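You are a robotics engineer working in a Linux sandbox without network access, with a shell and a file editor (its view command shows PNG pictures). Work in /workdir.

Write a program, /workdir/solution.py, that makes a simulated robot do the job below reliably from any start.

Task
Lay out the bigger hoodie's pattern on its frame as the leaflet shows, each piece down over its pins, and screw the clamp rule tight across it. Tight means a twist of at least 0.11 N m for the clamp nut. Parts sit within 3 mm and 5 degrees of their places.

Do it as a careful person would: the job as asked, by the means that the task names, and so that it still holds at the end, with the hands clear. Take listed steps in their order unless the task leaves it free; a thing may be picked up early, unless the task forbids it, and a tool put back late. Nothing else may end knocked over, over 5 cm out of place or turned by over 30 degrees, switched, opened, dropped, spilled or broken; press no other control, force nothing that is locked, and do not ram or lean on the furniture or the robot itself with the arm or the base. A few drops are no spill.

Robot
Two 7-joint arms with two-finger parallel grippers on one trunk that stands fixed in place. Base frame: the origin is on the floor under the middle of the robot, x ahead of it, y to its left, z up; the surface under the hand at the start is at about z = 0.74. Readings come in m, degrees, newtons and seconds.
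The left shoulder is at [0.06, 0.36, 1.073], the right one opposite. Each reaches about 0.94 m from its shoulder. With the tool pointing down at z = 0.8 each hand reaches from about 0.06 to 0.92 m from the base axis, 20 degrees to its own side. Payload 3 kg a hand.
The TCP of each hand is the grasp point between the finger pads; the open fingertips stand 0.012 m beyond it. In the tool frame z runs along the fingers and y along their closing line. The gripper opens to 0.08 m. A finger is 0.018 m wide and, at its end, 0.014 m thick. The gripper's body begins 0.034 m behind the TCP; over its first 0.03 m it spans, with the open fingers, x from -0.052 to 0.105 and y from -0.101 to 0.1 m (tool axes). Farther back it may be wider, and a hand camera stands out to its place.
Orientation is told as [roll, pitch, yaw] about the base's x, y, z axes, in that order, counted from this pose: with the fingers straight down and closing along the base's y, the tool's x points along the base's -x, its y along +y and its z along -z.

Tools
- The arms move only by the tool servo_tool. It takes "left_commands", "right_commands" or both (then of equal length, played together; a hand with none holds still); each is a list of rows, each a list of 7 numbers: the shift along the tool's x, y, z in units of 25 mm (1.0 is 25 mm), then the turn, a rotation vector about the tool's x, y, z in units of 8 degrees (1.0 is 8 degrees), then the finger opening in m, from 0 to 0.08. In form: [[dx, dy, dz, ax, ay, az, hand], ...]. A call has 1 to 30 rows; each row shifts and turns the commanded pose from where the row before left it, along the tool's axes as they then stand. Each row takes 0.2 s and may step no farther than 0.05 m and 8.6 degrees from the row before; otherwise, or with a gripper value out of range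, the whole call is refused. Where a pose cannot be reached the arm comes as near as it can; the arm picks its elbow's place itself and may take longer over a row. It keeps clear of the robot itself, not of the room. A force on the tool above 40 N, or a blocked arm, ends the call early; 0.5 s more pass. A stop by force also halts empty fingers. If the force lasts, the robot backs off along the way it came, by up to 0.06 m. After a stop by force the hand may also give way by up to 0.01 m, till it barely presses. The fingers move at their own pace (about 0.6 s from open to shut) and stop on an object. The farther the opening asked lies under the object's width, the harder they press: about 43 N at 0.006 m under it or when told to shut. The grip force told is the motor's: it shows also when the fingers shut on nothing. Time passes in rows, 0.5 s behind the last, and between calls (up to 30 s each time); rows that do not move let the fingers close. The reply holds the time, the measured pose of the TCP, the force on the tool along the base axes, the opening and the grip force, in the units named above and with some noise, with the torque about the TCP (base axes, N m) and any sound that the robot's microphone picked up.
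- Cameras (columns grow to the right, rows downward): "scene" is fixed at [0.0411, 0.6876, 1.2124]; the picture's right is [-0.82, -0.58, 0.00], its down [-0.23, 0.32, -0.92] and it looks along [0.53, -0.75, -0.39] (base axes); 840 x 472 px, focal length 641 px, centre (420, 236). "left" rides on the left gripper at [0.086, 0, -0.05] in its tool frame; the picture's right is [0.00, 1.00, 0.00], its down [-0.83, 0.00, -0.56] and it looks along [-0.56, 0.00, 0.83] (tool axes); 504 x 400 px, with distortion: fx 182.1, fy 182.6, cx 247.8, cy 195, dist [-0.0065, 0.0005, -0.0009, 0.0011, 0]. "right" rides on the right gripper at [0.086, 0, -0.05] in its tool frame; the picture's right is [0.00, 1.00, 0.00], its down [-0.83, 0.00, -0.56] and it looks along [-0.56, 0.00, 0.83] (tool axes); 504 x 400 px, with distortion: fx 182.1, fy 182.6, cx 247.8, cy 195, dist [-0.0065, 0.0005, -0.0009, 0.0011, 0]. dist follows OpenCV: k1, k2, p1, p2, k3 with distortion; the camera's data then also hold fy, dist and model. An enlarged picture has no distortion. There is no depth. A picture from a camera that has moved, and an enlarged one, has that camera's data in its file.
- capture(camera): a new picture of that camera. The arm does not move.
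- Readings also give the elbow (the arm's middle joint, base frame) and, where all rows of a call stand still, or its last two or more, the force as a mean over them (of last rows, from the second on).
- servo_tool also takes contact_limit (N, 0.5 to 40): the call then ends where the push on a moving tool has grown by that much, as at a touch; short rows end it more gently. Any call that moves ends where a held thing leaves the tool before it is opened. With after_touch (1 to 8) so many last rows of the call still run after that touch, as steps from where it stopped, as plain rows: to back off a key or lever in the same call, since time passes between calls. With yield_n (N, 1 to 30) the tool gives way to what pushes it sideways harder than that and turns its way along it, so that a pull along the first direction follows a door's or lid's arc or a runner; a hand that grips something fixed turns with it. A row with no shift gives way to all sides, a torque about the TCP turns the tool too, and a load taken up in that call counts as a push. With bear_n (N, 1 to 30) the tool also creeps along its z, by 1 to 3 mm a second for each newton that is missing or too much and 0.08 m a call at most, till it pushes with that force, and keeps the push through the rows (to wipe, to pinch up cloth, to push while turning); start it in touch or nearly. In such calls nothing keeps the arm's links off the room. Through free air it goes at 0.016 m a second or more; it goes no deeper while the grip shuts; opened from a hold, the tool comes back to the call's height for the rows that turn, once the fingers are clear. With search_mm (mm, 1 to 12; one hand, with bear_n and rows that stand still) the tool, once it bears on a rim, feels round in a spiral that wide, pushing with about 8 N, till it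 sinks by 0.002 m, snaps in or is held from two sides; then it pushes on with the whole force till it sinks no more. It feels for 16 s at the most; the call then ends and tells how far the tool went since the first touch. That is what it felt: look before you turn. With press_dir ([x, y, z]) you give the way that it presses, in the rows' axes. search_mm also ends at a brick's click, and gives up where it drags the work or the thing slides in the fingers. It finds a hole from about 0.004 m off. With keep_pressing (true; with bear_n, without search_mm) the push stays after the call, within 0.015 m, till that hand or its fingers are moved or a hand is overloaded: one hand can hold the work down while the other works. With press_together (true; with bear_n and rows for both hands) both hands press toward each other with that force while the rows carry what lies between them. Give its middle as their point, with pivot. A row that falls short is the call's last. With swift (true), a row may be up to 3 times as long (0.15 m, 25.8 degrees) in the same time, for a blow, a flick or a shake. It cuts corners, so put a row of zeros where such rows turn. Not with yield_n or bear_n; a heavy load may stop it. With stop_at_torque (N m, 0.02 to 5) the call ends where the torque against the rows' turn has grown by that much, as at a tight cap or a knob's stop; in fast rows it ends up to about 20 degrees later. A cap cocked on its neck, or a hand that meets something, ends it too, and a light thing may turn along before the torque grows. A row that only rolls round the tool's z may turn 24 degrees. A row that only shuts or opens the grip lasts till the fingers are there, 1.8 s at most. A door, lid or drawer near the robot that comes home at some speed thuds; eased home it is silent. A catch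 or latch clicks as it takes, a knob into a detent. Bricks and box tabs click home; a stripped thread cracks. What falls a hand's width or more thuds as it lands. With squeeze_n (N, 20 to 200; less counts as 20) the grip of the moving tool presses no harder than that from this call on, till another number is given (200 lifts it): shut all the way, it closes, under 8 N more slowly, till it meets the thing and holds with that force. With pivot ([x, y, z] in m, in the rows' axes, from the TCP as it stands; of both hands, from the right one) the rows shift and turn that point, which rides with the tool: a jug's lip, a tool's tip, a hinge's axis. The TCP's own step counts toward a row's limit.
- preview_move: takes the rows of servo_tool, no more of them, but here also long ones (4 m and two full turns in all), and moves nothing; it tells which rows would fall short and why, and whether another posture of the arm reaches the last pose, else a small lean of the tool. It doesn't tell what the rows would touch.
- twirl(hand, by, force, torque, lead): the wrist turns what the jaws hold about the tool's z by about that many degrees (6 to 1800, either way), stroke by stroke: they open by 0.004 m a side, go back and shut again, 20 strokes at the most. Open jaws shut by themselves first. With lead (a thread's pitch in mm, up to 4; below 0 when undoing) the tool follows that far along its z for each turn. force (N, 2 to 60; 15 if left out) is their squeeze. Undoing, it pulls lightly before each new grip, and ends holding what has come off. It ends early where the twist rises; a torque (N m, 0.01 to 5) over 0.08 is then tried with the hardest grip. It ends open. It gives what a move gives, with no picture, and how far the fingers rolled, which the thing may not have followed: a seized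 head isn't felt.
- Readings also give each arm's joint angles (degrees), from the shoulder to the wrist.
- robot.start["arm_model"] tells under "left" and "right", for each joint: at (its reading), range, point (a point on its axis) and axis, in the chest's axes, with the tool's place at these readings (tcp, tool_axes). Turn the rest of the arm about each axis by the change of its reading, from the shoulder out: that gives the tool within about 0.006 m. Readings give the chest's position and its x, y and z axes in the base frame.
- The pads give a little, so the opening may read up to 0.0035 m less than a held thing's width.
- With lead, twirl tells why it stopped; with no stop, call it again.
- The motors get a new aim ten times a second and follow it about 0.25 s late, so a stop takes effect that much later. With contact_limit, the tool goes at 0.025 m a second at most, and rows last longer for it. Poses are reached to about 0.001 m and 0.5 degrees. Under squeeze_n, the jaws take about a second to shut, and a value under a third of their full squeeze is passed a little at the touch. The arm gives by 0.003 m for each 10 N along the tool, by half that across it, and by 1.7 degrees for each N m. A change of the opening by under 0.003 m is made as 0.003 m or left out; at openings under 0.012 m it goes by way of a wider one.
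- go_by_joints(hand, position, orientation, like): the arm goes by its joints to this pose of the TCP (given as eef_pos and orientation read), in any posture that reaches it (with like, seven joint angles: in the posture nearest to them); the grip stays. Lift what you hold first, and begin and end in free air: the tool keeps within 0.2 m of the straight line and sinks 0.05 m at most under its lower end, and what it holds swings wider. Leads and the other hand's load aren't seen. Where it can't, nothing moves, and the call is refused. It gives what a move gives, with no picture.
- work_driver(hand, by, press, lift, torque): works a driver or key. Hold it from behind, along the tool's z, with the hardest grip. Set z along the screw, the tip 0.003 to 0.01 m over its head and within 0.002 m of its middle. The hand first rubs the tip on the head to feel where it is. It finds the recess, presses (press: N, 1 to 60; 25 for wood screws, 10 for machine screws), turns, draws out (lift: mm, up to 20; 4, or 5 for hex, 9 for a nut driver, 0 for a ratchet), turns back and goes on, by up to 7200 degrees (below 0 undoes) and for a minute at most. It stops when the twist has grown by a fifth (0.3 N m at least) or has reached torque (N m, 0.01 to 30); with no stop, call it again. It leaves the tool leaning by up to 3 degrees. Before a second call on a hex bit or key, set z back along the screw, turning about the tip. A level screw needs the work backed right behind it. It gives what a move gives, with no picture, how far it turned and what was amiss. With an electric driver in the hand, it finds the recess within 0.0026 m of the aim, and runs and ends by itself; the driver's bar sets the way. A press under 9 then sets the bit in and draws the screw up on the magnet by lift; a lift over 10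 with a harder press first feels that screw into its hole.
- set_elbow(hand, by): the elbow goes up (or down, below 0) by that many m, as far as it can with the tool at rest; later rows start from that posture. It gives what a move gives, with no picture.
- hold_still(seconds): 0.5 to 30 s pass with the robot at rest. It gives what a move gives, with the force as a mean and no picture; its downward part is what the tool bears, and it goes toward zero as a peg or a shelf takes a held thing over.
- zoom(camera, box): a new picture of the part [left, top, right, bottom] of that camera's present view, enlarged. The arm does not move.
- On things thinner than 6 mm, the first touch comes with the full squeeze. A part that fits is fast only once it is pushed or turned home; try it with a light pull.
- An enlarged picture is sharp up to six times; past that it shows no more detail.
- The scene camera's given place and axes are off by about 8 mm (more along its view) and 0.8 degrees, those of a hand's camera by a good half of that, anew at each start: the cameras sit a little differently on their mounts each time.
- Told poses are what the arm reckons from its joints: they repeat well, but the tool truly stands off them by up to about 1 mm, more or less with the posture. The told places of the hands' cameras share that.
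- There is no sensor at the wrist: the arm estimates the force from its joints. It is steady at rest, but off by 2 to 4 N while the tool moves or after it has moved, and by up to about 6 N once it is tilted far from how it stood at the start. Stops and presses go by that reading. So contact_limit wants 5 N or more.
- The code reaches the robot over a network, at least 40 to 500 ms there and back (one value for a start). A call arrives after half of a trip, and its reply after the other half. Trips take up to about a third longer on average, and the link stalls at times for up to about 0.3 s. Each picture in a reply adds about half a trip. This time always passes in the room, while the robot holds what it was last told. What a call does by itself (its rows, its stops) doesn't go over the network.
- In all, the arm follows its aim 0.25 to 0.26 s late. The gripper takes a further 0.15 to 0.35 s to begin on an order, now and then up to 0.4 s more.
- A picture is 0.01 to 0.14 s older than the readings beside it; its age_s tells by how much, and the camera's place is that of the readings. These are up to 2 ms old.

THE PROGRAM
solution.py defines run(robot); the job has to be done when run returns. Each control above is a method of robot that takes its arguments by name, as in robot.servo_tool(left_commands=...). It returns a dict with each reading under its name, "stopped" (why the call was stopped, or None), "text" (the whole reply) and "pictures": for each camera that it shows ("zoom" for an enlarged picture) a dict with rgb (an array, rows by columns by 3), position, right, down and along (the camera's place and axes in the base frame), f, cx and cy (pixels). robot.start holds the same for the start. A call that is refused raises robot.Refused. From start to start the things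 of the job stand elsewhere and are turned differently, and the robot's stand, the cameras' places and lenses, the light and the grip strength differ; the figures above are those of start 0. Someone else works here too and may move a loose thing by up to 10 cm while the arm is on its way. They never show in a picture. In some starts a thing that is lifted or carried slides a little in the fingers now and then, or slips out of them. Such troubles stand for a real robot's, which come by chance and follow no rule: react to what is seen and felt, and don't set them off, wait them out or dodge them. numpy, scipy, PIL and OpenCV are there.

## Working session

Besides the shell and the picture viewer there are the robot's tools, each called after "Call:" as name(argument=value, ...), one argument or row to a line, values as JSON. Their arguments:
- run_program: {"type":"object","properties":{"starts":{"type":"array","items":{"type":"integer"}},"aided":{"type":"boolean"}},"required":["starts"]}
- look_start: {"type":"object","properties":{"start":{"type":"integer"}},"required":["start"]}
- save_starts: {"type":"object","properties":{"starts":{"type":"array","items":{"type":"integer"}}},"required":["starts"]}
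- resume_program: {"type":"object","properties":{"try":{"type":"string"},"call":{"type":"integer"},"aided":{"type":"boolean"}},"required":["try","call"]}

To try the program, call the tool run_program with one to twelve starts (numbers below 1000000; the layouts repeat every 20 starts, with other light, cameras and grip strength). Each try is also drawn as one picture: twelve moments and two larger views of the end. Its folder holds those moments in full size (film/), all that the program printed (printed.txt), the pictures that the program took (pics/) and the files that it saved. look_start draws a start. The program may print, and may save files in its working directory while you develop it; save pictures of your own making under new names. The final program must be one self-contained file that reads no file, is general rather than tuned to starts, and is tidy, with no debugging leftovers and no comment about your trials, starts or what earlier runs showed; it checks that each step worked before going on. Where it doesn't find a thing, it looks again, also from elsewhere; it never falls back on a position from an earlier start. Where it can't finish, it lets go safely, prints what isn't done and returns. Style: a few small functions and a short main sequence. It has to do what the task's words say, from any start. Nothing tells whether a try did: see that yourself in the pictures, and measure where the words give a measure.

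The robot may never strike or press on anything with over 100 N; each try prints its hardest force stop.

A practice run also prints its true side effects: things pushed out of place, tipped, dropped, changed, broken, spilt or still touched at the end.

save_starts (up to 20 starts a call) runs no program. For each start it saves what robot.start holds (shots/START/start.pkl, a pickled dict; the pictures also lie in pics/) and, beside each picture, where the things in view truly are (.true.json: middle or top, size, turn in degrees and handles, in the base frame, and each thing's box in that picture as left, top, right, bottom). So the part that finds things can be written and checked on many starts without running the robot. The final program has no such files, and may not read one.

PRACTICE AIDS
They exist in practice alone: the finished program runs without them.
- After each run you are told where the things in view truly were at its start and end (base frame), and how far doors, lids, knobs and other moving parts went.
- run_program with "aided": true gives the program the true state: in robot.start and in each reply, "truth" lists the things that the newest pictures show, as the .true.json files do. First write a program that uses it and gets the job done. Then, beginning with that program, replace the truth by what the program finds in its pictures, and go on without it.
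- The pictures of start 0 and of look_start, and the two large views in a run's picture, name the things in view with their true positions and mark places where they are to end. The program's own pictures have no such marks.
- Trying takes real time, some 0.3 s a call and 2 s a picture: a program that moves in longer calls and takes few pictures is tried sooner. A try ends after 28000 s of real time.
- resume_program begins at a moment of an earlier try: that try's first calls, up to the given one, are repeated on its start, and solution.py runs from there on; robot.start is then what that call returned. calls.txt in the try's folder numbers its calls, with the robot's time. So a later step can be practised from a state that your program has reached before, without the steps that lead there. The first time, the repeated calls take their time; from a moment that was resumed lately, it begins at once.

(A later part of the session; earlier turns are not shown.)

```bash
cd /workdir; cat solution.py | sed -n '1,420p'
```

```text
"""Lays the hoodie pattern out on its pin frame and screws the clamp rule down across it.

Everything is found by matching the edges of 3-D models to the pictures of the hand cameras.
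Poses are 4 x 4 matrices in m; the drawings below are in mm, in the frame's own axes: from the
middle of its top, x toward the leaflet, y to the left, z up.
"""
from contextlib import suppress
from dataclasses import dataclass
from functools import lru_cache
from itertools import product
from operator import itemgetter

import cv2
import numpy as np
from scipy.spatial import ConvexHull
from scipy.spatial.transform import Rotation

MM = 1e-3
TABLE_Z = 0.74
MAT, BOARD, PLATE, KNOB, PIN, STUD, RULE, COLLAR, NUT = np.array([8.5, 14, 5.65, 22.4, 9, 24.5, 6.3, 3, 14.05]) * MM
THREAD, PITCH = 6.4 * MM, 1 * MM                # how high above the rule a nut meets its thread, and its fall per turn
TIGHT = 0.18                                    # N m; the task asks for 0.11
TIP = 11 * MM                                   # fingertips beyond the TCP
HOVER = 36 * MM                                 # how far the hand stands off before and after a grip
LEAN = 65                                       # degrees by which the hand may lean

# name: outline, holes, knob; of mirrored pairs, the left one
PATTERN = {
    "hood gusset": ([(106, 10), (106, -10), (53, -10), (53, 10)], [(97, 0), (62, 0)], (79.5, 0)),
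    "neck insert": ([(52, 23), (52, -23), (9, -10), (9, 10)], [(44, 12), (44, -12)], (26, 0)),
    "centre strip": ([(8, 10), (8, -10), (-86, -10), (-86, 10)], [(-34, 0), (-76, 0)], (-55, 0)),
    "front": ([(8, 60), (8, 11), (-86, 11), (-86, 60)], [(-26, 49), (-74, 22)], (-48, 35)),
    "hood half": ([(106, 11), (103, 34), (90, 49), (70, 51), (53, 36), (53, 11)], [(91, 36), (62, 22)], (77, 27)),
    "yoke": ([(52, 24), (42, 60), (9, 60), (9, 11)], [(35, 51), (18, 25)], (33, 36)),
    "hem band": ([(-87, 82), (-87, -82), (-105, -82), (-105, 82)], [(-96, 62), (-96, -62)], (-96, 0)),
    "side panel": ([(8, 82), (8, 61), (-86, 61), (-86, 82)], [(-20, 71.5), (-72, 71.5)], (-46, 71.5)),
    "cuff": ([(-65, 123), (-65, 87), (-87, 87), (-87, 123)], [(-76, 117), (-76, 93)], (-76, 105)),
    "sleeve": ([(22, 126), (34, 83), (-14, 83), (-64, 91.5), (-64, 119)], [(20, 98), (-51, 105)], (-28, 104)),
}
STUDS = [(-1, 140), (-1, -140)]


class Stuck(Exception):
    """The job can't go on."""


# ---------------------------------------------------------------- poses and solids

def pose(position=(0, 0, 0), angles=(0, 0, 0)):
    T = np.eye(4)
    T[:3, :3], T[:3, 3] = Rotation.from_euler("xyz", angles, degrees=True).as_matrix(), position
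    return T


DOWN = pose(angles=(0, 180, 0))                 # the tool's axes at orientation 0, 0, 0
inv, first, second = np.linalg.inv, itemgetter(0), itemgetter(1)


def twist(x):
    T = np.eye(4)
    T[:3, :3], T[:3, 3] = Rotation.from_rotvec(x[3:]).as_matrix(), x[:3]
    return T


def untwist(T):
    return np.r_[T[:3, 3], Rotation.from_matrix(T[:3, :3]).as_rotvec()]


def carry(T, points):
    return points @ T[:3, :3].T + T[:3, 3]


def raised(T, by):
    return pose((0, 0, by)) @ T


def lowest(T, points):
    return carry(T, points)[:, 2].min()


def tilt_of(T):
    return np.degrees(np.arccos(np.clip(T[2, 2], -1, 1)))


def yaw_of(T):
    return np.degrees(np.arctan2(T[1, 0], T[0, 0]))


def within(A, B, mm, degrees):
    miss = untwist(inv(A) @ B)
    return np.linalg.norm(miss[:3]) < mm * MM and np.linalg.norm(miss[3:]) < np.radians(degrees)


def layer(outline, z):
    return np.column_stack([np.array(outline) * MM, np.full(len(outline), z)])


def rectangle(x, y):
    return [(x, y), (x, -y), (-x, -y), (-x, y)]


def block(xs, ys, zs):
    return np.array([(x, y, z) for x in xs for y in ys for z in zs]) * MM


def lathe(middle, *profile, sides=24):
    """Points of a round solid, from its (radius in mm, height in m) pairs."""
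    a = np.arange(sides) * 2 * np.pi / sides
    return np.vstack([layer(middle + r * np.column_stack([np.cos(a), np.sin(a)]), z) for r, z in profile])


class Solid:
    """A convex body: its corners, and its planes, all of which give a negative distance inside."""

    def __init__(self, points, planes=None):
        self.points, self.middle = points, points.mean(0)
        self.planes = np.unique(ConvexHull(points).equations.round(7), axis=0) if planes is None else planes
        self.radius = np.linalg.norm(points - self.middle, axis=1).max()

    def distances(self, points):
        return points @ self.planes[:, :3].T + self.planes[:, 3]

    def gap(self, other):
        return max(self.distances(other.points).min(0).max(), other.distances(self.points).min(0).max())


def placed(T, solids):
    back = inv(T)
    return [Solid(carry(T, solid.points), solid.planes @ back) for solid in solids]


def prism(outline, bottom, top):
    return Solid(np.vstack([layer(outline, bottom), layer(outline, top)]))


def hidden(eye, points, solids):
    """Which points a solid hides from the eye."""
    out = np.zeros(len(points), bool)
    for solid in solids:
        a, b = solid.distances(eye) + 0.3 * MM, solid.distances(points) + 0.3 * MM
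        with np.errstate(all="ignore"):
            t = a / (a - b)
        out |= np.where(a > b, t, 0).max(1, initial=0) < np.where(a < b, t, 1).min(1, initial=1)
    return out


def gaps(solids, obstacles):
    """The gaps between the solids and those obstacles that are near them."""
    middles, radii = np.array([o.middle for o in obstacles]), np.array([o.radius for o in obstacles])
    return np.array([1.0] + [solid.gap(obstacles[i]) for solid in solids for i in np.flatnonzero(
        np.linalg.norm(middles - solid.middle, axis=1) < radii + solid.radius + 10 * MM)])


# ---------------------------------------------------------------- the kit

@dataclass
class Hold:
    """A place where the fingers can shut on a part."""
    T: np.ndarray                               # its middle in the part's axes, with y along the closing line
    width: float
    step: int                                   # degrees between the closing lines that suit it


class Model:
    """A part of the kit, with its origin in its underside, below its handle."""

    def __init__(self, name, shapes, solids, face=0.0, symmetry=360, holds=()):
        self.name, self.solids = name, solids
        self.shapes = shapes                    # convex point sets whose outlines show as edges, the two faces first
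        self.face = face                        # height of the upper face
        self.symmetry = symmetry                # degrees after which it looks the same
        self.holds = holds                      # the handle, then those for when it lies overturned
        self.points = np.vstack([solid.points for solid in solids])
        self.radius = np.linalg.norm(self.points[:, :2], axis=1).max()


def twins(model, T):
    """The poses in which a part looks as it does in this one."""
    return [T @ pose(angles=(0, 0, yaw)) for yaw in range(0, 360, model.symmetry)]


def plate(name, outline, holes, bore, thick, handle, *rest):
    faces = [layer(outline, z) for z in (thick, 0)]
    rims = [lathe(hole, (bore, z)) for z in (thick, 0) for hole in holes]
    return Model(name, faces + rims + [handle], [prism(outline, 0, thick), Solid(handle)], thick, *rest)


def face_holds(outline, thick, aside):
    """Holds on the faces of a plate that stands on edge: just inside each edge, so many mm aside from the handle."""
    spots = []
    for a, b in zip(outline, np.roll(outline, 1, axis=0)):
        along = (b - a) / np.linalg.norm(b - a)
        foot = a - (a @ along) * along
        inside = foot * (1 - 2 / np.linalg.norm(foot))
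        spots += [inside + shift * along for shift in (-aside, aside) if a @ along - 2 < shift < b @ along + 2]
    return [Hold(pose(spot, (90, 0, 0)), thick, 180) for spot in layer(spots, thick / 2)]


def piece(name, side):
    outline, holes, _ = ((np.array(v) - PATTERN[name][2]) * (1, side) for v in PATTERN[name])
    knob = lathe((0, 0), (6.55, PLATE), (6.55, KNOB - 1.2 * MM), (5.85, KNOB))
    symmetry = 180 if name in ("hood gusset", "hem band", "cuff") else 360
    outline = outline - 0.1 * np.sign(outline - outline.mean(0))
    middle, size, yaw = cv2.minAreaRect((outline * MM).astype(np.float32))
    holds = [Hold(pose((0, 0, PIN + 8.5 * MM)), 13 * MM, 10)]
    holds += [Hold(pose((*middle, PLATE / 2), (0, 0, yaw + turn)) @ pose((share * length, 0, 0)), width, 180)
              for width, length, turn in zip(size, size[::-1], (90, 0)) if width < 0.06 for share in (0, -0.3, 0.3)]
    return plate(name, outline, holes, 3.05, PLATE, knob, symmetry, holds + face_holds(outline, PLATE, 19))


def frame_model():
    spots = {(x, y * side) for _, holes, _ in PATTERN.values() for x, y in holes for side in (1, -1)}
    pins = [lathe(spot, (2.47, 0), (2.47, PIN - 1.3 * MM), (1.45, PIN), sides=16) for spot in sorted(spots)]
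    studs = [lathe(spot, (2.95, 0), (2.95, STUD - 1.6 * MM), (1.95, STUD), sides=16) for spot in STUDS]
    board = rectangle(113.7, 154.7)
    rim = np.linspace(board, np.roll(board, 1, axis=0), 20, endpoint=False).reshape(-1, 2)
    return Model("frame", [layer(rim, 0)] + studs + pins, [prism(board, -BOARD, 0)]), [Solid(p) for p in studs + pins]


def rule_model():
    handle = np.vstack([layer(rectangle(6 - i, 22 - j), RULE + z * MM) for i, j, z in
                        [(1, 1, 0), (0, 1, 1), (1, 0, 1), (0, 1, 13), (1, 0, 13), (1, 1, 14)]])
    outline = np.array(rectangle(7, 149.7))
    holds = [Hold(pose((0, 0, RULE + z * MM)), 44 * MM, 180) for z in (8.5, 12)] + face_holds(outline, RULE, 34)
    return plate("clamp rule", outline, [(0, 140), (0, -140)], 3.75, RULE, handle, 180, holds)


def nut_model():
    rims = [lathe((0, 0), profile) for profile in [(11.1, NUT), (7.43, 0), (3.3, NUT), (3.3, 0)]]
    collar = lathe((0, 0), (7.43, 0), (7.43, COLLAR))
    body = lathe((0, 0), (11.1, COLLAR), (12.05, COLLAR + 1.15 * MM), (12.05, NUT - 1.15 * MM), (11.1, NUT))
    holds = [Hold(pose((0, 0, COLLAR + z * MM)), 24 * MM, 10) for z in (8, 1.5)]
    return Model("clamp nut", rims + [collar, body], [Solid(collar), Solid(body)], NUT, 30, holds)


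def leaflet_steps():
    """(model, seat on the frame) of every part, in the leaflet's order."""
    steps = []
    for name, (_, _, (x, y)) in PATTERN.items():
        for side in (1, -1) if y else (1,):
            alike = side < 0 and name in ("side panel", "cuff")
            steps.append((steps[-1][0] if alike else piece(name, side), pose((x * MM, y * side * MM, 0))))
    steps.append((CLAMP_RULE, pose((STUDS[0][0] * MM, 0, PLATE))))
    return steps + [(CLAMP_NUT, pose((x * MM, y * MM, PLATE + RULE + THREAD))) for x, y in STUDS]


(FRAME, POSTS), CLAMP_RULE, CLAMP_NUT = frame_model(), rule_model(), nut_model()
BARE_BOARD = Model("board", FRAME.shapes[:1], FRAME.solids)
STEPS = leaflet_steps()
*PIECES, RULE_STEP, LEFT_NUT, RIGHT_NUT = range(len(STEPS))
UNCOVERED = [step for step in PIECES if gaps(placed(STEPS[step][1], STEPS[step][0].solids), CLAMP_RULE.solids).min() > 0]
LEAFLET = Solid(np.vstack([block((129, 330), (-216, 216), [-14]), block((289, 330), (-216, 216), [254])]))
CAMERA = Solid(block((68, 107), (-20, 20), (-46, -100)))


@lru_cache
def hand_solids(opening):
    """The fingers and the gripper's body in the tool's axes."""
    inner = opening / MM / 2
    fingers = [block((-x, x), s * (inner + np.array(ys)), zs) for s in (1, -1)
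               for x, ys, zs in [(9.3, (0, 14.7), (-7, 11.2)), (11, (5, 26.5), (-38, -22))]]
    necks = [np.vstack([block((-10, 10), s * (inner + np.array(ys)), [z]) for ys, z in [((7, 14.7), -6), ((12, 26.5), -24)]])
             for s in (1, -1)]
    body = np.vstack([block((-20, 20), (-102, 102), (-36, -110)), block((-31, 31), (-40, 40), (-36, -110))])
    return [Solid(points) for points in fingers + necks + [body, block((-53, -30), (-17, 17), (-46, -84))]]


# ---------------------------------------------------------------- seeing

def camera_pose(picture):
    axes = np.column_stack([picture["right"], picture["down"], picture["along"]])
    return twist(np.r_[picture["position"], Rotation.from_matrix(axes).as_rotvec()])


class View:
    """An enlarged picture, with the pose of its camera and the solids that stand in its way."""

    def __init__(self, picture, correction, blockers):
        self.T = camera_pose(picture) @ correction
        self.f, self.middle = picture["f"], np.array([picture["cx"], picture["cy"]]) - 0.5
        self.rgb, self.blockers = picture["rgb"], blockers
        self.colours = cv2.GaussianBlur(self.rgb.astype(np.float32) + 25, (0, 0), 0.8)
        self.unexplained = np.pad(np.ones(np.array(self.rgb.shape[:2]) - 8, np.uint8), 4)

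    def project(self, points):
        seen = (points - self.T[:3, 3]) @ self.T[:3, :3]
        return seen[..., :2] / np.maximum(seen[..., 2:], 4 * MM) * self.f + self.middle

    def covers(self, pixels):
        return ((pixels > 3) & (pixels < np.array(self.rgb.shape[1::-1]) - 4)).all(-1)

    def pixels_per_mm(self, points):
        return self.f * MM / max(np.linalg.norm(points - self.T[:3, 3], axis=1).min(), 0.04)

    def slid(self, T, by):
        """A pose raised along the line of sight."""
        ray = T[:3, 3] - self.T[:3, 3]
        return pose(ray * by / ray[2]) @ T

    def shows(self, T, expected, mm, degrees):
        """Whether a pose taken from this picture, which tells its distance poorly, is the expected one."""
        ray, miss = expected[:3, 3] - self.T[:3, 3], (T - expected)[:3, 3]
        return within(pose(-0.65 * ray * (miss @ ray) / (ray @ ray)) @ T, expected, mm, degrees)

    def hull(self, points):
        return cv2.convexHull(self.project(points).round().astype(np.int32))

    def contrast(self, points):
        """How much the colour inside a shape's outline differs from that around it."""
        inside = cv2.fillConvexPoly(np.zeros_like(self.unexplained), self.hull(points), 1)
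        inner, outer = self.colours[inside > 0], self.colours[cv2.dilate(inside, np.ones((15, 15))) > inside]
        return np.abs(np.log(np.median(inner, 0) / np.median(outer, 0))).max() if len(outer) else 0

    def explain(self, points, inside=False):
        """Keeps the outline of a known shape, or all of it, out of later searches."""
        hull = self.hull(points)
        cv2.polylines(self.unexplained, [hull], True, 0, int(3 * self.pixels_per_mm(points)) + 4)
        if inside:
            cv2.fillConvexPoly(self.unexplained, hull, 0)

    def from_above(self, middle, cells, cell):
        """The colours and the unexplained share on a level grid round the middle."""
        steps = (np.arange(cells) + 0.5 - cells / 2) * cell
        pixels = self.project(middle + np.dstack([*np.meshgrid(steps, steps), np.zeros((cells, cells))])).astype(np.float32)
        return (np.log(cv2.remap(self.colours, pixels, None, cv2.INTER_LINEAR, borderMode=cv2.BORDER_REPLICATE)),
                cv2.remap(self.unexplained, pixels, None, cv2.INTER_NEAREST))


def outlines(model, T, eye, project, spacing):
    """Points along the model's visible outlines, with their normals in the projection and their shapes' numbers."""
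    rows = [np.zeros((0, 6))]
    for number, points in enumerate(model.shapes):
        flat = project(carry(T, points))
        ahead = np.flatnonzero(np.abs(flat).max(1) < 2000)
        if len(ahead) < 3:
            continue
        a = ahead[cv2.convexHull(flat[ahead].astype(np.float32), returnPoints=False)[:, 0]]
        b = np.append(a[1:], a[0])
        side = flat[b] - flat[a]
        length = np.hypot(*side.T) + 1e-9
        ends = length.cumsum()
        along = (np.arange(count := min(max(int(ends[-1] / spacing), 6), 400)) + 0.5) * ends[-1] / count
        i = np.searchsorted(ends, along)
        share = ((ends[i] - along) / length[i])[:, None]
        rows.append(np.column_stack([points[a[i]] * share + points[b[i]] * (1 - share),
                                     side[i, ::-1] * (1, -1) / length[i, None], np.full(count, number)]))
    rows = np.vstack(rows)
    rows = rows[~hidden((eye - T[:3, 3]) @ T[:3, :3], rows[:, :3], model.solids)]
    return rows[:, :3], rows[:, 3:5], rows[:, 5].astype(int)


def nearest_edges(view, pixels, normals, reach, pale=False):
    """How far along each normal the likeliest edge lies, in pixels, and how clear it is (0 to 1).

    Of a pale thing, only edges count that are darker outside than inside."""
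    offsets = np.arange(-reach - 1.5, reach + 1.6, 0.5)
    spots = (pixels[:, None] + offsets[:, None] * normals[:, None]).astype(np.float32)
    profile = cv2.remap(view.colours, spots, None, cv2.INTER_LINEAR, borderMode=cv2.BORDER_REPLICATE)
    fall = (profile[:, :-4] - profile[:, 4:]) / profile.mean(1, keepdims=True) / 2
    slope = np.maximum(fall.min(2), 0) if pale else np.linalg.norm(fall, axis=2)
    offsets, before, here, after = offsets[3:-3], slope[:, :-2], slope[:, 1:-1], slope[:, 2:]
    merit = np.where((here >= before) & (here > after), np.minimum(here, 0.1 + here / 5), 0) * np.exp(-(offsets / reach) ** 2)
    best = np.arange(len(pixels)), merit.argmax(1)
    finer = (before[best] - after[best]) / (before[best] - 2 * here[best] + after[best] - 1e-9) / 4
    clarity = np.clip((here[best] - 0.02) / 0.03, 0, 1) * (merit[best] > 0)
    return offsets[best[1]] + np.clip(finer, -0.5, 0.5), clarity


def matches(model, T, view, reach, outer):
    """Per visible outline point: the reach, the way to its edge, the edge's clarity, the shape's number and
    the slopes of the point's pixel by the pose of the model and by that of the camera."""
    points, normals, numbers = outlines(model, T, view.T[:3, 3], view.project, 4)
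    pixels = view.project(carry(T, points))
    keep = view.covers(pixels)
    keep[keep] = ~hidden(view.T[:3, 3], carry(T, points[keep]), view.blockers)
    # Where a plate's side looks narrow, its two edges would be mistaken for each other: only the inner or the outer counts.
    relative, opposite = inv(view.T) @ T, points * (1, 1, -1) + (0, 0, model.face)
    far = (opposite - points)[:, 2] * (inv(relative)[2, 3] - model.face / 2) > 0
    side = ((view.project(carry(T, opposite)) - pixels) * normals).sum(1)
    keep &= (numbers > 1) | (model.face == 0) | (np.abs(side) > 2 * reach + 1) | (side < 0 if outer else ~far)
    if not keep.any():
        return np.zeros((0, 16))
    points, normals = points[keep], normals[keep]
    seen = carry(relative, points)
    depth = np.maximum(seen[:, 2:], 0.01)
    push = np.column_stack([normals, -(normals * seen[:, :2] / depth).sum(1)]) * view.f / depth
    own = push @ relative[:3, :3]
    miss, clarity = nearest_edges(view, pixels[keep], normals, reach, pale=model is BARE_BOARD)
    return np.column_stack([np.full(len(points), reach), miss, clarity, numbers[keep],
                            own, np.cross(points, own), -push, -np.cross(seen, push)])


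def fit(model, guess, views, doubt, reach_mm=2.5, camera_doubt=(1e-4, 1e-4), outer=False):
    """Draws the model onto the edges within reach of it; gives its pose and the share of its outline that was found.

    doubt is that about the guess, in mm and degrees, for all of the model's axes or for each. With
    camera_doubt, the camera's seat on the hand is fitted too, and the views are corrected. With outer,
    a plate's silhouette is followed rather than the crease just inside it.
    """
    units = np.repeat([MM, np.radians(1)], 3)
    prior = np.r_[np.repeat(doubt, 6 // len(doubt)) * units, np.repeat(camera_doubt, 3) * units] ** -2.0
    scales = np.array([view.pixels_per_mm(carry(guess, np.vstack(model.shapes))) for view in views])
    T, seat, finest = guess, np.eye(4), np.maximum(0.45 * scales, 2)
    for reaches in [*np.geomspace(np.maximum(reach_mm * scales, 5), finest, 7), finest]:
        rows = np.vstack([matches(model, T, view, reach, outer) for view, reach in zip(views, reaches)])
        if len(rows) < 15:
            return guess, 0.0
        (reach, miss, clarity, numbers), slopes = rows[:, :4].T, rows[:, 4:]
        offset, step = np.r_[untwist(inv(guess) @ T), untwist(seat)], np.zeros(12)
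        for _ in range(4):
            weights = clarity / (1 + ((miss - slopes @ step) / (0.25 * reach)) ** 2) / (0.25 * reach + 1) ** 2
            step = np.linalg.solve(slopes.T * weights @ slopes + np.diag(prior), slopes.T @ (weights * miss) - prior * offset)
        T, seat = T @ twist(step[:6]), seat @ twist(step[6:])
        for view in views:
            view.T = view.T @ twist(step[6:])
    found = clarity * (np.abs(miss - slopes @ step) < reach / 2)
    weights = np.maximum(np.bincount(numbers.astype(int)), 8)[numbers.astype(int)] ** -0.5
    return T, float(found @ weights / weights.sum())
```

```bash
cd /workdir; cat solution.py | sed -n '420,840p'
```

```text
def best_fit(model, guesses, views, doubt, reaches=(2.5,)):
    tries = product(guesses, reaches, [False] if model in (FRAME, CLAMP_NUT) else [False, True])
    return max((fit(model, guess, views, doubt, reach, outer=outer) for guess, reach, outer in tries), key=second)


def fit_either_way_up(model, guesses, views, doubt):
    """A nut looks much the same with its collar on top, and is then favoured, as half of the collar shows no edge."""
    flipped = [guess @ pose((0, 0, COLLAR + NUT), (180, 0, 0)) for guess in guesses if model is CLAMP_NUT]
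    fits = [best_fit(model, [guess], views, doubt) for guess in guesses + flipped]
    return fits[np.argmax([quality * (1.3 if T[2, 2] < -0.8 else 1) for T, quality in fits])]


def edge_maps(view, middle, cells, cell):
    """For eight directions, how clear an unexplained edge passes each cell of a level grid round the middle."""
    colours, unexplained = view.from_above(middle, 2 * cells, cell / 2)
    gx, gy = (cv2.Sobel(colours, cv2.CV_32F, *order) / 8 for order in ((1, 0), (0, 1)))
    xx, yy, xy = (gx * gx).sum(2), (gy * gy).sum(2), (gx * gy).sum(2)
    strength = np.clip((np.sqrt(xx + yy) - 0.025) / 0.06, 0, 1) * unexplained
    angle = np.arctan2(2 * xy, xx - yy) / 2
    maps = [cv2.dilate(strength * np.square(np.cos(angle - k * np.pi / 8)) ** 4, np.ones((2, 2))) for k in range(8)]
    return [cv2.resize(m, (cells, cells), interpolation=cv2.INTER_AREA) for m in maps]


def clutter(view, middle, half, least, cell=2 * MM):
    """The places in a level square where unexplained edges run crosswise, strongest first."""
    span, margin = 2 * round(half / cell) + 1, 12
    dense = np.array([cv2.GaussianBlur(m, (0, 0), 10 * MM / cell) for m in edge_maps(view, middle, span + 2 * margin, cell)])
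    crosswise = np.sqrt(dense[:4] * dense[4:]).mean(0)
    peaks = (crosswise * (crosswise == cv2.dilate(crosswise, np.ones((13, 13)))))[margin:-margin, margin:-margin]
    return [middle + np.array([x - span // 2, y - span // 2, 0]) * cell
            for y, x in sorted(zip(*np.nonzero(peaks > least)), key=lambda spot: -peaks[spot])]


def search(model, view, middle, half, turns, cell=2 * MM):
    """Slides the model, in each of the turns, over a level square; gives the best (score, pose) of each, best first."""
    eye, span, margin = view.T[:3, 3], 2 * round(half / cell) + 1, round(model.radius * 1.3 / cell) + 16
    maps = [m - 0.6 * cv2.blur(m, (7, 7)) for m in edge_maps(view, middle + (0, 0, model.face), span + 2 * margin, cell)]
    level = middle[2] + model.face

    def on_grid(points):
        return (eye + (points - eye) * ((level - eye[2]) / (points[:, 2:] - eye[2])) - middle)[:, :2] / cell

    found = []
    for turn in turns:
        T = raised(turn, -lowest(turn, model.points) * (model is not FRAME))
        T[:3, 3] += middle
        points, normals, _ = outlines(model, T, eye, on_grid, 2 + model.radius / cell / 12)
        spots = np.clip(on_grid(carry(T, points)).round().astype(int) + margin, 0, 2 * margin)
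        directions = (np.arctan2(normals[:, 1], normals[:, 0]) * 8 / np.pi).round().astype(int) % 8
        total = np.zeros((span, span), np.float32)
        for (x, y), k in zip(spots.tolist(), directions.tolist()):
            total += maps[k][y:y + span, x:x + span]
        _, best, _, spot = cv2.minMaxLoc(total)
        T[:2, 3] += (np.array(spot) - span // 2) * cell
        found.append((best / len(spots), T))
    return sorted(found, key=first, reverse=True)


@lru_cache
def turns_of(model, askew=False):
    """The ways in which a part may lie: flat or, if askew, propped up or tipped over."""
    ups = [np.array([0, 0, 1.0])]
    if askew:
        propped = [pose(angles=(tilt, 0, way))[:3, 2] for tilt in (20, 40, 60) for way in range(0, model.symmetry, 45)]
        for up in propped + list(-Solid(model.points).planes[:, :3]):
            if np.max(np.array(ups) @ up) < np.cos(np.radians(14)):
                ups.append(up)
    full = 360 if askew else model.symmetry
    count = int(np.ceil(np.radians(full) * model.radius / (3.2 * MM)))
    rests = [twist(np.r_[0, 0, 0, Rotation.align_vectors([[0, 0, 1]], [up])[0].as_rotvec()]) for up in ups]
    return [pose(angles=(0, 0, yaw)) @ rest for yaw in np.arange(count) * full / count for rest in rests]


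def likeliest(models, view, place, askew):
    """The model that best explains the edges at a place, and the different poses in which it does, best first."""
    hits = []
    for model in models:
        found = search(model, view, place, min(model.radius * 0.9 + 0.01, 0.09), turns_of(model, askew))
        hits += [(score, model, T) for score, T in found[:300 if askew else 1] if score > 0.33]
    fits = [(quality, model, T) for model, start in distinct(hits, 14 if askew else 6)
            for T, quality in [fit(model, start, [view], (8, 15), 4)] if quality > 0.55]
    best, winner, _ = max(fits, key=first, default=(0, None, None))
    good = [(quality, model, T) for quality, model, T in fits if model is winner and quality > best - 0.2]
    return winner, [T for _, T in distinct(good, 4)]


def distinct(candidates, count):
    """Of (score, model, pose), the best few models and poses that do not look alike."""
    kept = []
    for _, model, T in sorted(candidates, key=first, reverse=True):
        alike = (within(T, twin, 12, 17) for other, U in kept if other is model for twin in twins(model, U))
        if len(kept) < count and not any(alike):
            kept.append((model, T))
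    return kept


def credit(model, T, views):
    """How well a pose is borne out: by its outline in every picture and by its colour in the first."""
    return min(fit(model, T, [view], (2, 2))[1] for view in views) + 0.4 * min(views[0].contrast(carry(T, model.points)), 0.5)


def patch(views, middle, colour, cell=2 * MM, cells=700):
    """The outline, in mm, of the largest level patch of a colour."""
    seen = np.zeros((cells, cells), np.uint8)
    for view in views:
        colours, unexplained = view.from_above(middle, cells, cell)
        seen |= colour(*np.moveaxis(colours, 2, 0)) & unexplained
    seen = cv2.morphologyEx(seen, cv2.MORPH_OPEN, np.ones((3, 3)))
    contours, _ = cv2.findContours(seen, cv2.RETR_EXTERNAL, cv2.CHAIN_APPROX_SIMPLE)
    large = [contour[:, 0] for contour in contours if cv2.contourArea(contour) * cell ** 2 > 0.003]
    return ((cv2.convexHull(np.vstack(large))[:, 0] + 0.5 - cells / 2) * cell + middle[:2]) / MM if large else None


# ---------------------------------------------------------------- moving

class Arm:
    """One arm with its gripper and its camera."""

    def __init__(self, robot, side):
        self.robot, self.side, self.sign = robot, side, 1 if side == "left" else -1
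        self.bias = np.zeros(3)                 # from the told place of the tool to that which its camera's place gives
        self.note(robot.start)
        self.aim, self.opening, self.correction = self.T, 0.08, np.eye(4)
        self.load, self.held = None, None       # the part in the fingers, and its pose in the tool's axes
        self.span = 0.0                         # its width where it is held
        self.range = 0.0                        # its distance from the camera, as triangulated before the grip
        self.shoulder = np.add(robot.start["chest position"], robot.start["arm_model"][side]["point"][0])
        self.rest = pose((0.42, 0.55 * self.sign, 1.05)) @ DOWN
        self.posture = list(robot.start[f"{side}_joint angles"])
        picture = robot.start["pictures"][side]
        self.lens = picture["f"], np.array([picture["cx"], picture["cy"]]), np.array(picture["rgb"].shape[1::-1])
        self.mount = inv(self.T) @ camera_pose(picture)

    def note(self, reply):
        self.told = pose(reply[f"{self.side}_eef_pos"], reply[f"{self.side}_orientation"]) @ DOWN
        self.T, self.width, self.reply = pose(self.bias) @ self.told, reply[f"{self.side}_gripper_width"], reply

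    def angles(self, T):
        """Roll, pitch and yaw of a tool pose, the yaw counted so that the wrist never passes its stop."""
        roll, pitch, yaw = Rotation.from_matrix((T @ DOWN)[:3, :3]).as_euler("xyz", degrees=True)
        middle = -65 * self.sign
        return np.array([roll, pitch, (yaw - middle + 180) % 360 + middle - 180])

    def strain(self, T):
        """How awkward a tool pose is for this arm: rolled far round, stretched, folded up, near the other arm or leaning."""
        x, y, _ = carry(T, np.array([0, 0, -0.2])) - self.shoulder
        a, b, c = carry(inv(T), self.shoulder)
        yaw, fold = self.angles(T)[2], np.hypot(np.hypot(a, b) - 0.088, c + 0.23)
        roll = (yaw - np.degrees(np.arctan2(y, x))) * self.sign
        limits = [np.hypot(x, y) / 0.85, 0.22 / fold, y / 0.66, 0.27 / np.hypot(x, y + 2 * self.shoulder[1])]
        return ((roll + 45) / 160) ** 12 + (yaw / 500) ** 2 + np.power(limits, 8).sum() + (tilt_of(T @ DOWN) / 70) ** 2

    def rows(self, goals, step, turn=7.5):
        rows, last = [], self.aim
        for goal in goals:
            a, b = (np.r_[T[:3, 3], self.angles(T)] for T in (last, goal))
            count = int(np.ceil(max(np.linalg.norm((b - a)[:3]) / step, np.linalg.norm((b - a)[3:]) / turn) - 1e-6))
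            for x in np.linspace(a, b, count + 1)[1:]:
                T = pose(x[:3], x[3:]) @ DOWN
                rows.append([*(untwist(inv(last) @ T) / np.repeat([0.025, np.radians(8)], 3)).tolist(), self.opening])
                last = T
        return rows + [[0] * 6 + [self.opening]]

    def reaches(self, goals):
        return "fall short" not in self.robot.preview_move(**{f"{self.side}_commands": self.rows(goals, 0.2, 40)})["text"]

    def play(self, rows, **options):
        self.note(self.robot.servo_tool(**{f"{self.side}_commands": rows}, **options))
        return not self.reply["stopped"]

    def move(self, *goals, step=0.04, **options):
        """Goes straight through the goals; tells whether it arrived."""
        rows = self.rows(goals, step)
        arrived = all(self.play(rows[i:i + 30], **options) for i in range(0, len(rows), 30))
        self.aim = goals[-1] if arrived and within(self.told, goals[-1], 2.5, 1.5) else self.told
        arrived = arrived and within(self.told, goals[-1], 8, 4)
        return arrived

    def settle(self, goal, **options):
        """Goes to a pose nearby and takes out the error that friction leaves."""
        for _ in range(5):
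            miss = np.abs(untwist(inv(goal) @ self.T))
            if (miss < np.r_[0.35 * MM, 0.35 * MM, 0.7 * MM, np.radians([0.5, 0.5, 0.25])]).all():
                break
            if not self.move(self.aim @ inv(self.T) @ goal, step=0.01, **options):
                break

    def unwind(self):
        """Goes to rest by the joints, high above the bench, and so gets back the posture of the start."""
        for _ in range(4):
            if self.move(raised(self.aim, max(self.rest[2, 3] - self.aim[2, 3], 0))):
                break
            self.move(pose((self.rest - self.aim)[:3, 3] / 12) @ self.aim, contact_limit=10)
        if self.told[2, 3] > TABLE_Z + 0.15:
            with suppress(self.robot.Refused):
                place = self.rest[:3, 3].tolist()
                self.note(self.robot.go_by_joints(hand=self.side, position=place, orientation=[0, 0, 0], like=self.posture))
                self.aim = self.told

    def feel_down(self):
        """Bears down on the load and feels round for the pins."""
        self.play(self.rows([], 1) * 5, bear_n=12, search_mm=2.5)
        self.aim = self.told

    def twirl(self, turns):
        """Screws on what is between the fingers and turns the wrist back; gives the turns made and whether it is tight."""
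        before = self.reply[f"{self.side}_joint angles"][6]
        reply = self.robot.twirl(hand=self.side, by=360 * float(turns), torque=TIGHT, lead=PITCH / MM)
        back = (reply[f"{self.side}_joint angles"][6] - before) * self.sign
        self.play([[0, 0, 0, 0, 0, back / 8 / 16, self.opening]] * 16)
        self.aim = self.told
        return reply["fingers rolled"] / 360, "torque asked" in str(reply["stopped"])

    def set_opening(self, opening):
        self.opening = opening
        self.play(self.rows([], 1) * 4)

    def solids(self):
        return placed(self.T, hand_solids(round(self.width, 3)))

    def points(self):
        """The corners of the hand and its load, in the tool's axes."""
        load = [carry(self.held, self.load.model.points)] if self.load else []
        return np.vstack([solid.points for solid in hand_solids(self.opening) + [CAMERA]] + load)

    def look(self, middle, radius, blockers=()):
        """An enlarged picture of a level disc."""
        f, centre, size = self.lens
        seen = carry(inv(self.T @ self.mount), middle + lathe((0, 0), (radius / MM, -8 * MM), (radius / MM, 16 * MM)))
        pixels = np.clip(seen[:, :2] / np.maximum(seen[:, 2:], 0.01) * f + centre, 0, size)
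        extent = size * np.clip((np.ptp(pixels, axis=0) / size).max(), 1 / 6, 1)
        corner = np.clip((pixels.min(0) + pixels.max(0) - extent) / 2, 0, size - extent)
        picture = self.robot.zoom(camera=self.side, box=[int(v) for v in (*corner, *(corner + extent))])["pictures"]["zoom"]
        self.T = camera_pose(picture) @ inv(self.mount)
        self.bias = self.T[:3, 3] - self.told[:3, 3]
        return View(picture, self.correction, self.solids() + list(blockers))


# ---------------------------------------------------------------- knowing where things are

# per sweep over the bench: the least clutter that is looked into, the credit asked of a match, the camera's shift and yaw
SWEEPS = [(0.14, 0.86, (0, 0), 0), (0.13, 0.83, (-0.04, 0.03), 0), (0.09, 0.8, (0, -0.04), -35), (0.06, 0.76, (-0.05, 0), 35)]


@dataclass(eq=False)
class Part:
    model: Model
    T: np.ndarray                               # in the base frame; once laid, in the frame's axes

    def solids(self):
        return placed(self.T, self.model.solids)

    def explain(self, view):
        for shape in self.model.shapes:
            view.explain(carry(self.T, shape))


class Bench:
    """The two arms and what they have seen of the kit."""

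    def __init__(self, robot):
        self.robot, self.arms = robot, [Arm(robot, side) for side in ("left", "right")]
        self.frame = None                       # the frame's pose as last seen
        self.site = None                        # level axes where the frame first stood
        self.leaflet = None
        self.ground, self.cloth, self.loose = [], [], []
        self.laid = {}                          # the parts on their seats, by the numbers of their steps

    def on_frame(self, but=None):
        return [Part(part.model, self.frame @ part.T) for part in self.laid.values() if part is not but]

    def parts(self, but=None):
        return [Part(FRAME, self.frame)] + self.on_frame(but) + [part for part in self.loose if part is not but]

    def solids(self, but=None):
        return [solid for part in self.parts(but) for solid in part.solids()] + [self.leaflet]

    def obstacles(self, but=None):
        return self.solids(but) + placed(self.frame, POSTS) + self.ground

    def floors(self, points):
        """The heights of the mat or the table below the points."""
        below = points * (1, 1, 0) + (0, 0, TABLE_Z - 0.05)
        return np.max([solid.points[:, 2].max() * (solid.distances(below).max(1) < 0) for solid in self.ground], axis=0)

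    def clearance(self, model, T):
        """How high above the mat or the table a part would be."""
        return lowest(T, model.points) - self.floors(carry(T, model.points)).min()

    def route(self, arm, goal):
        """Up, back from the leaflet, across, and down again."""
        if self.site is None or within(arm.aim, goal, 15, 25):
            return [goal]
        top = max([self.frame[2, 3] + STUD] + [carry(part.T, part.model.points)[:, 2].max() for part in self.parts(arm.load)])
        above = [raised(T, max(top + 14 * MM - lowest(T, arm.points()), 0)) for T in (arm.aim, goal)]
        lane = [pose(-self.site[:3, 0] * max((inv(self.site) @ T)[0, 3], 0)) @ T for T in above]
        return [above[0], *lane, above[1], goal]

    def park(self, arm):
        if not (within(arm.aim, arm.rest, 20, 10) or arm.move(*self.route(arm, arm.rest))):
            arm.unwind()

    def reset(self, arm):
        self.park(arm)
        arm.unwind()

    def make_room(self, arm):
        self.park(self.arms[arm is self.arms[0]])

    def travel(self, arm, goal):
        self.make_room(arm)
        if within(arm.aim, goal, 0.1, 0.1) or arm.move(*self.route(arm, goal)):
            return True
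        if arm.load or arm.reply["stopped"]:
            return False
        self.reset(arm)
        return arm.move(*self.route(arm, goal))

    def station(self, arm, position, yaw=0):
        """Takes a hand to a place for a picture; near its shoulder it leans, so that the wrist stays farther out."""
        self.travel(arm, min((self.site @ pose(position, (0, lean, yaw)) @ DOWN for lean in (0, 15, 30)), key=arm.strain))

    def overlook(self, spot, shift=(0, 0), yaw=0):
        """Takes the nearer hand to where its camera looks down on a spot; gives that arm."""
        u, v, _ = carry(inv(self.site), spot)
        arm = self.arms[int(v < 0)]
        above = np.clip(round(u / 0.15) * 0.15 + 0.03, -0.12, 0.06), (0.3 if abs(v) > 0.13 else 0.1) * arm.sign
        self.station(arm, (*np.add(above, shift), 0.23), yaw * arm.sign)
        return arm

    def peer(self, arm, view, spot, radius):
        """A closer picture of a spot, from the other side than an earlier one."""
        u, v, z = carry(inv(self.site), spot)
        side = 1 if carry(inv(self.site), view.T[:3, 3])[1] < v else -1
        self.station(arm, (min(u + 0.02, 0.13), v + 0.06 * side, z + 0.13))
        return arm.look(spot, radius, [self.leaflet])

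    def track_frame(self, arm, held=()):
        """Measures the frame anew, as it lies loose on the mat; tells whether it is about where it was."""
        view = arm.look(self.frame[:3, 3], 0.16, [solid for part in self.on_frame() for solid in part.solids()] + list(held))
        level = pose(self.frame[:3, 3], (0, 0, yaw_of(self.frame)))
        guesses = [self.frame] + [fit(BARE_BOARD, level, [view], (3, 3, 3, 0.03, 0.03, 0.5), reach)[0] for reach in (6, 14)]
        T, quality = best_fit(FRAME, guesses, [view], (3, 1.5), [3])
        if quality > 0.55:
            self.frame = T
        return quality > 0.55

    def find_frame(self, arm):
        """Looks for the frame from high up."""
        for x, y in [(0.42, 0.1), (0.32, 0), (0.5, 0.2), (0.5, -0.1)]:
            self.travel(arm, pose((x, y * arm.sign, 1.05)) @ DOWN)
            middle = np.array([x + 0.15, 0, TABLE_Z + MAT + BOARD])
            turns = [pose(angles=(0, 0, yaw)) for yaw in range(-44, 45, 2)]
            _, self.frame = search(FRAME, arm.look(middle, 0.33), middle, 0.24, turns, 3 * MM)[0]
            if self.track_frame(arm):
                return
        raise Stuck("the frame is not to be seen")

    def check_frame(self):
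        arm = self.overlook(self.frame[:3, 3])
        if not self.track_frame(arm):
            self.find_frame(arm)

    def calibrate(self, arm):
        """Finds how the camera sits on its hand, from five pictures of the bare frame."""
        self.find_frame(arm)
        self.set_site()
        views = []
        for position, angles in [((-0.02, 0, 0.13), (0, 0, 0)), ((0, 0, 0.13), (0, 0, -80)), ((0, 0, 0.13), (0, 0, 50)),
                                 ((-0.06, 0, 0.11), (0, -25, 0)), ((-0.03, 0.08, 0.12), (-30, 0, 0))]:
            mirror = np.array([1, arm.sign, 1])
            self.travel(arm, self.site @ pose(position * mirror, angles * mirror * arm.sign) @ DOWN)
            views.append(arm.look(self.frame[:3, 3], 0.15))
        told = views[0].T
        _, guess = search(FRAME, views[0], self.frame[:3, 3], 0.02, [pose(angles=(0, 0, yaw_of(self.frame)))])[0]
        frame, _ = fit(FRAME, guess, views[:1], (15, 3), 8)
        frame, _ = fit(FRAME, frame, views, (15, 3), 10, (5, 1))
        self.frame, quality = fit(FRAME, frame, views, (15, 3), 3, (5, 1))
        if quality > 0.6:
            arm.correction = arm.correction @ inv(told) @ views[0].T
        return quality > 0.6

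    def set_site(self):
        self.site = pose(self.frame[:3, 3], (0, 0, yaw_of(self.frame)))
        self.leaflet, = placed(self.site, [LEAFLET])

    def map_ground(self):
        """Outlines the green mat, whose edge is a step, and the red cloth that lies beside it."""
        top, views = carry(self.site, np.array([0, 0, -BOARD])), []
        for u, v in [(0.15, -0.35), (-0.15, -0.35), (-0.15, 0.35), (0.15, 0.35)]:
            spot = carry(self.site, np.array([u, v, -BOARD]))
            views.append(self.overlook(spot).look(spot, 0.4, [self.leaflet]))
            for solid in views[-1].blockers:
                views[-1].explain(solid.points, inside=True)
        table = top[2] - MAT
        mat = patch(views, top, lambda r, g, b: (g - r > 0.2) & (g > b))
        cloth = patch(views, top - (0, 0, MAT), lambda r, g, b: (r - g > 0.4) & (r + b - 2 * g > 0.35))
        self.ground = [prism(rectangle(2000, 2000), table - 0.1, table)]
        if mat is not None:
            self.ground.append(prism(cv2.boxPoints(cv2.minAreaRect(mat.astype(np.float32))), table - 0.1, top[2]))
        if cloth is not None:
            self.cloth = [Solid(np.vstack([layer(cloth, table), layer((cloth + cloth.mean(0)) / 2, table + 0.06)]))]

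    def survey(self):
        heights = []
        for arm in self.arms:
            if not any(self.calibrate(arm) for _ in range(3)):
                raise Stuck(f"the {arm.side} camera could not be calibrated")
            heights.append(self.frame[2, 3])
        # A camera's height on its hand is what the pictures tell least well, so the two hands meet halfway.
        for arm, height in zip(self.arms, heights):
            arm.correction = inv(arm.mount) @ raised(arm.mount @ arm.correction, height - np.mean(heights))
        self.frame = raised(self.frame, np.mean(heights) - heights[-1])
        self.set_site()
        self.map_ground()
        self.find([model for model, _ in STEPS])

    def look_for_new(self, arm, spot, radius, foot):
        """A picture in which all that is known is left out of searches, but for so high a foot of the leaflet."""
        view = arm.look(spot, radius, [self.leaflet])
```

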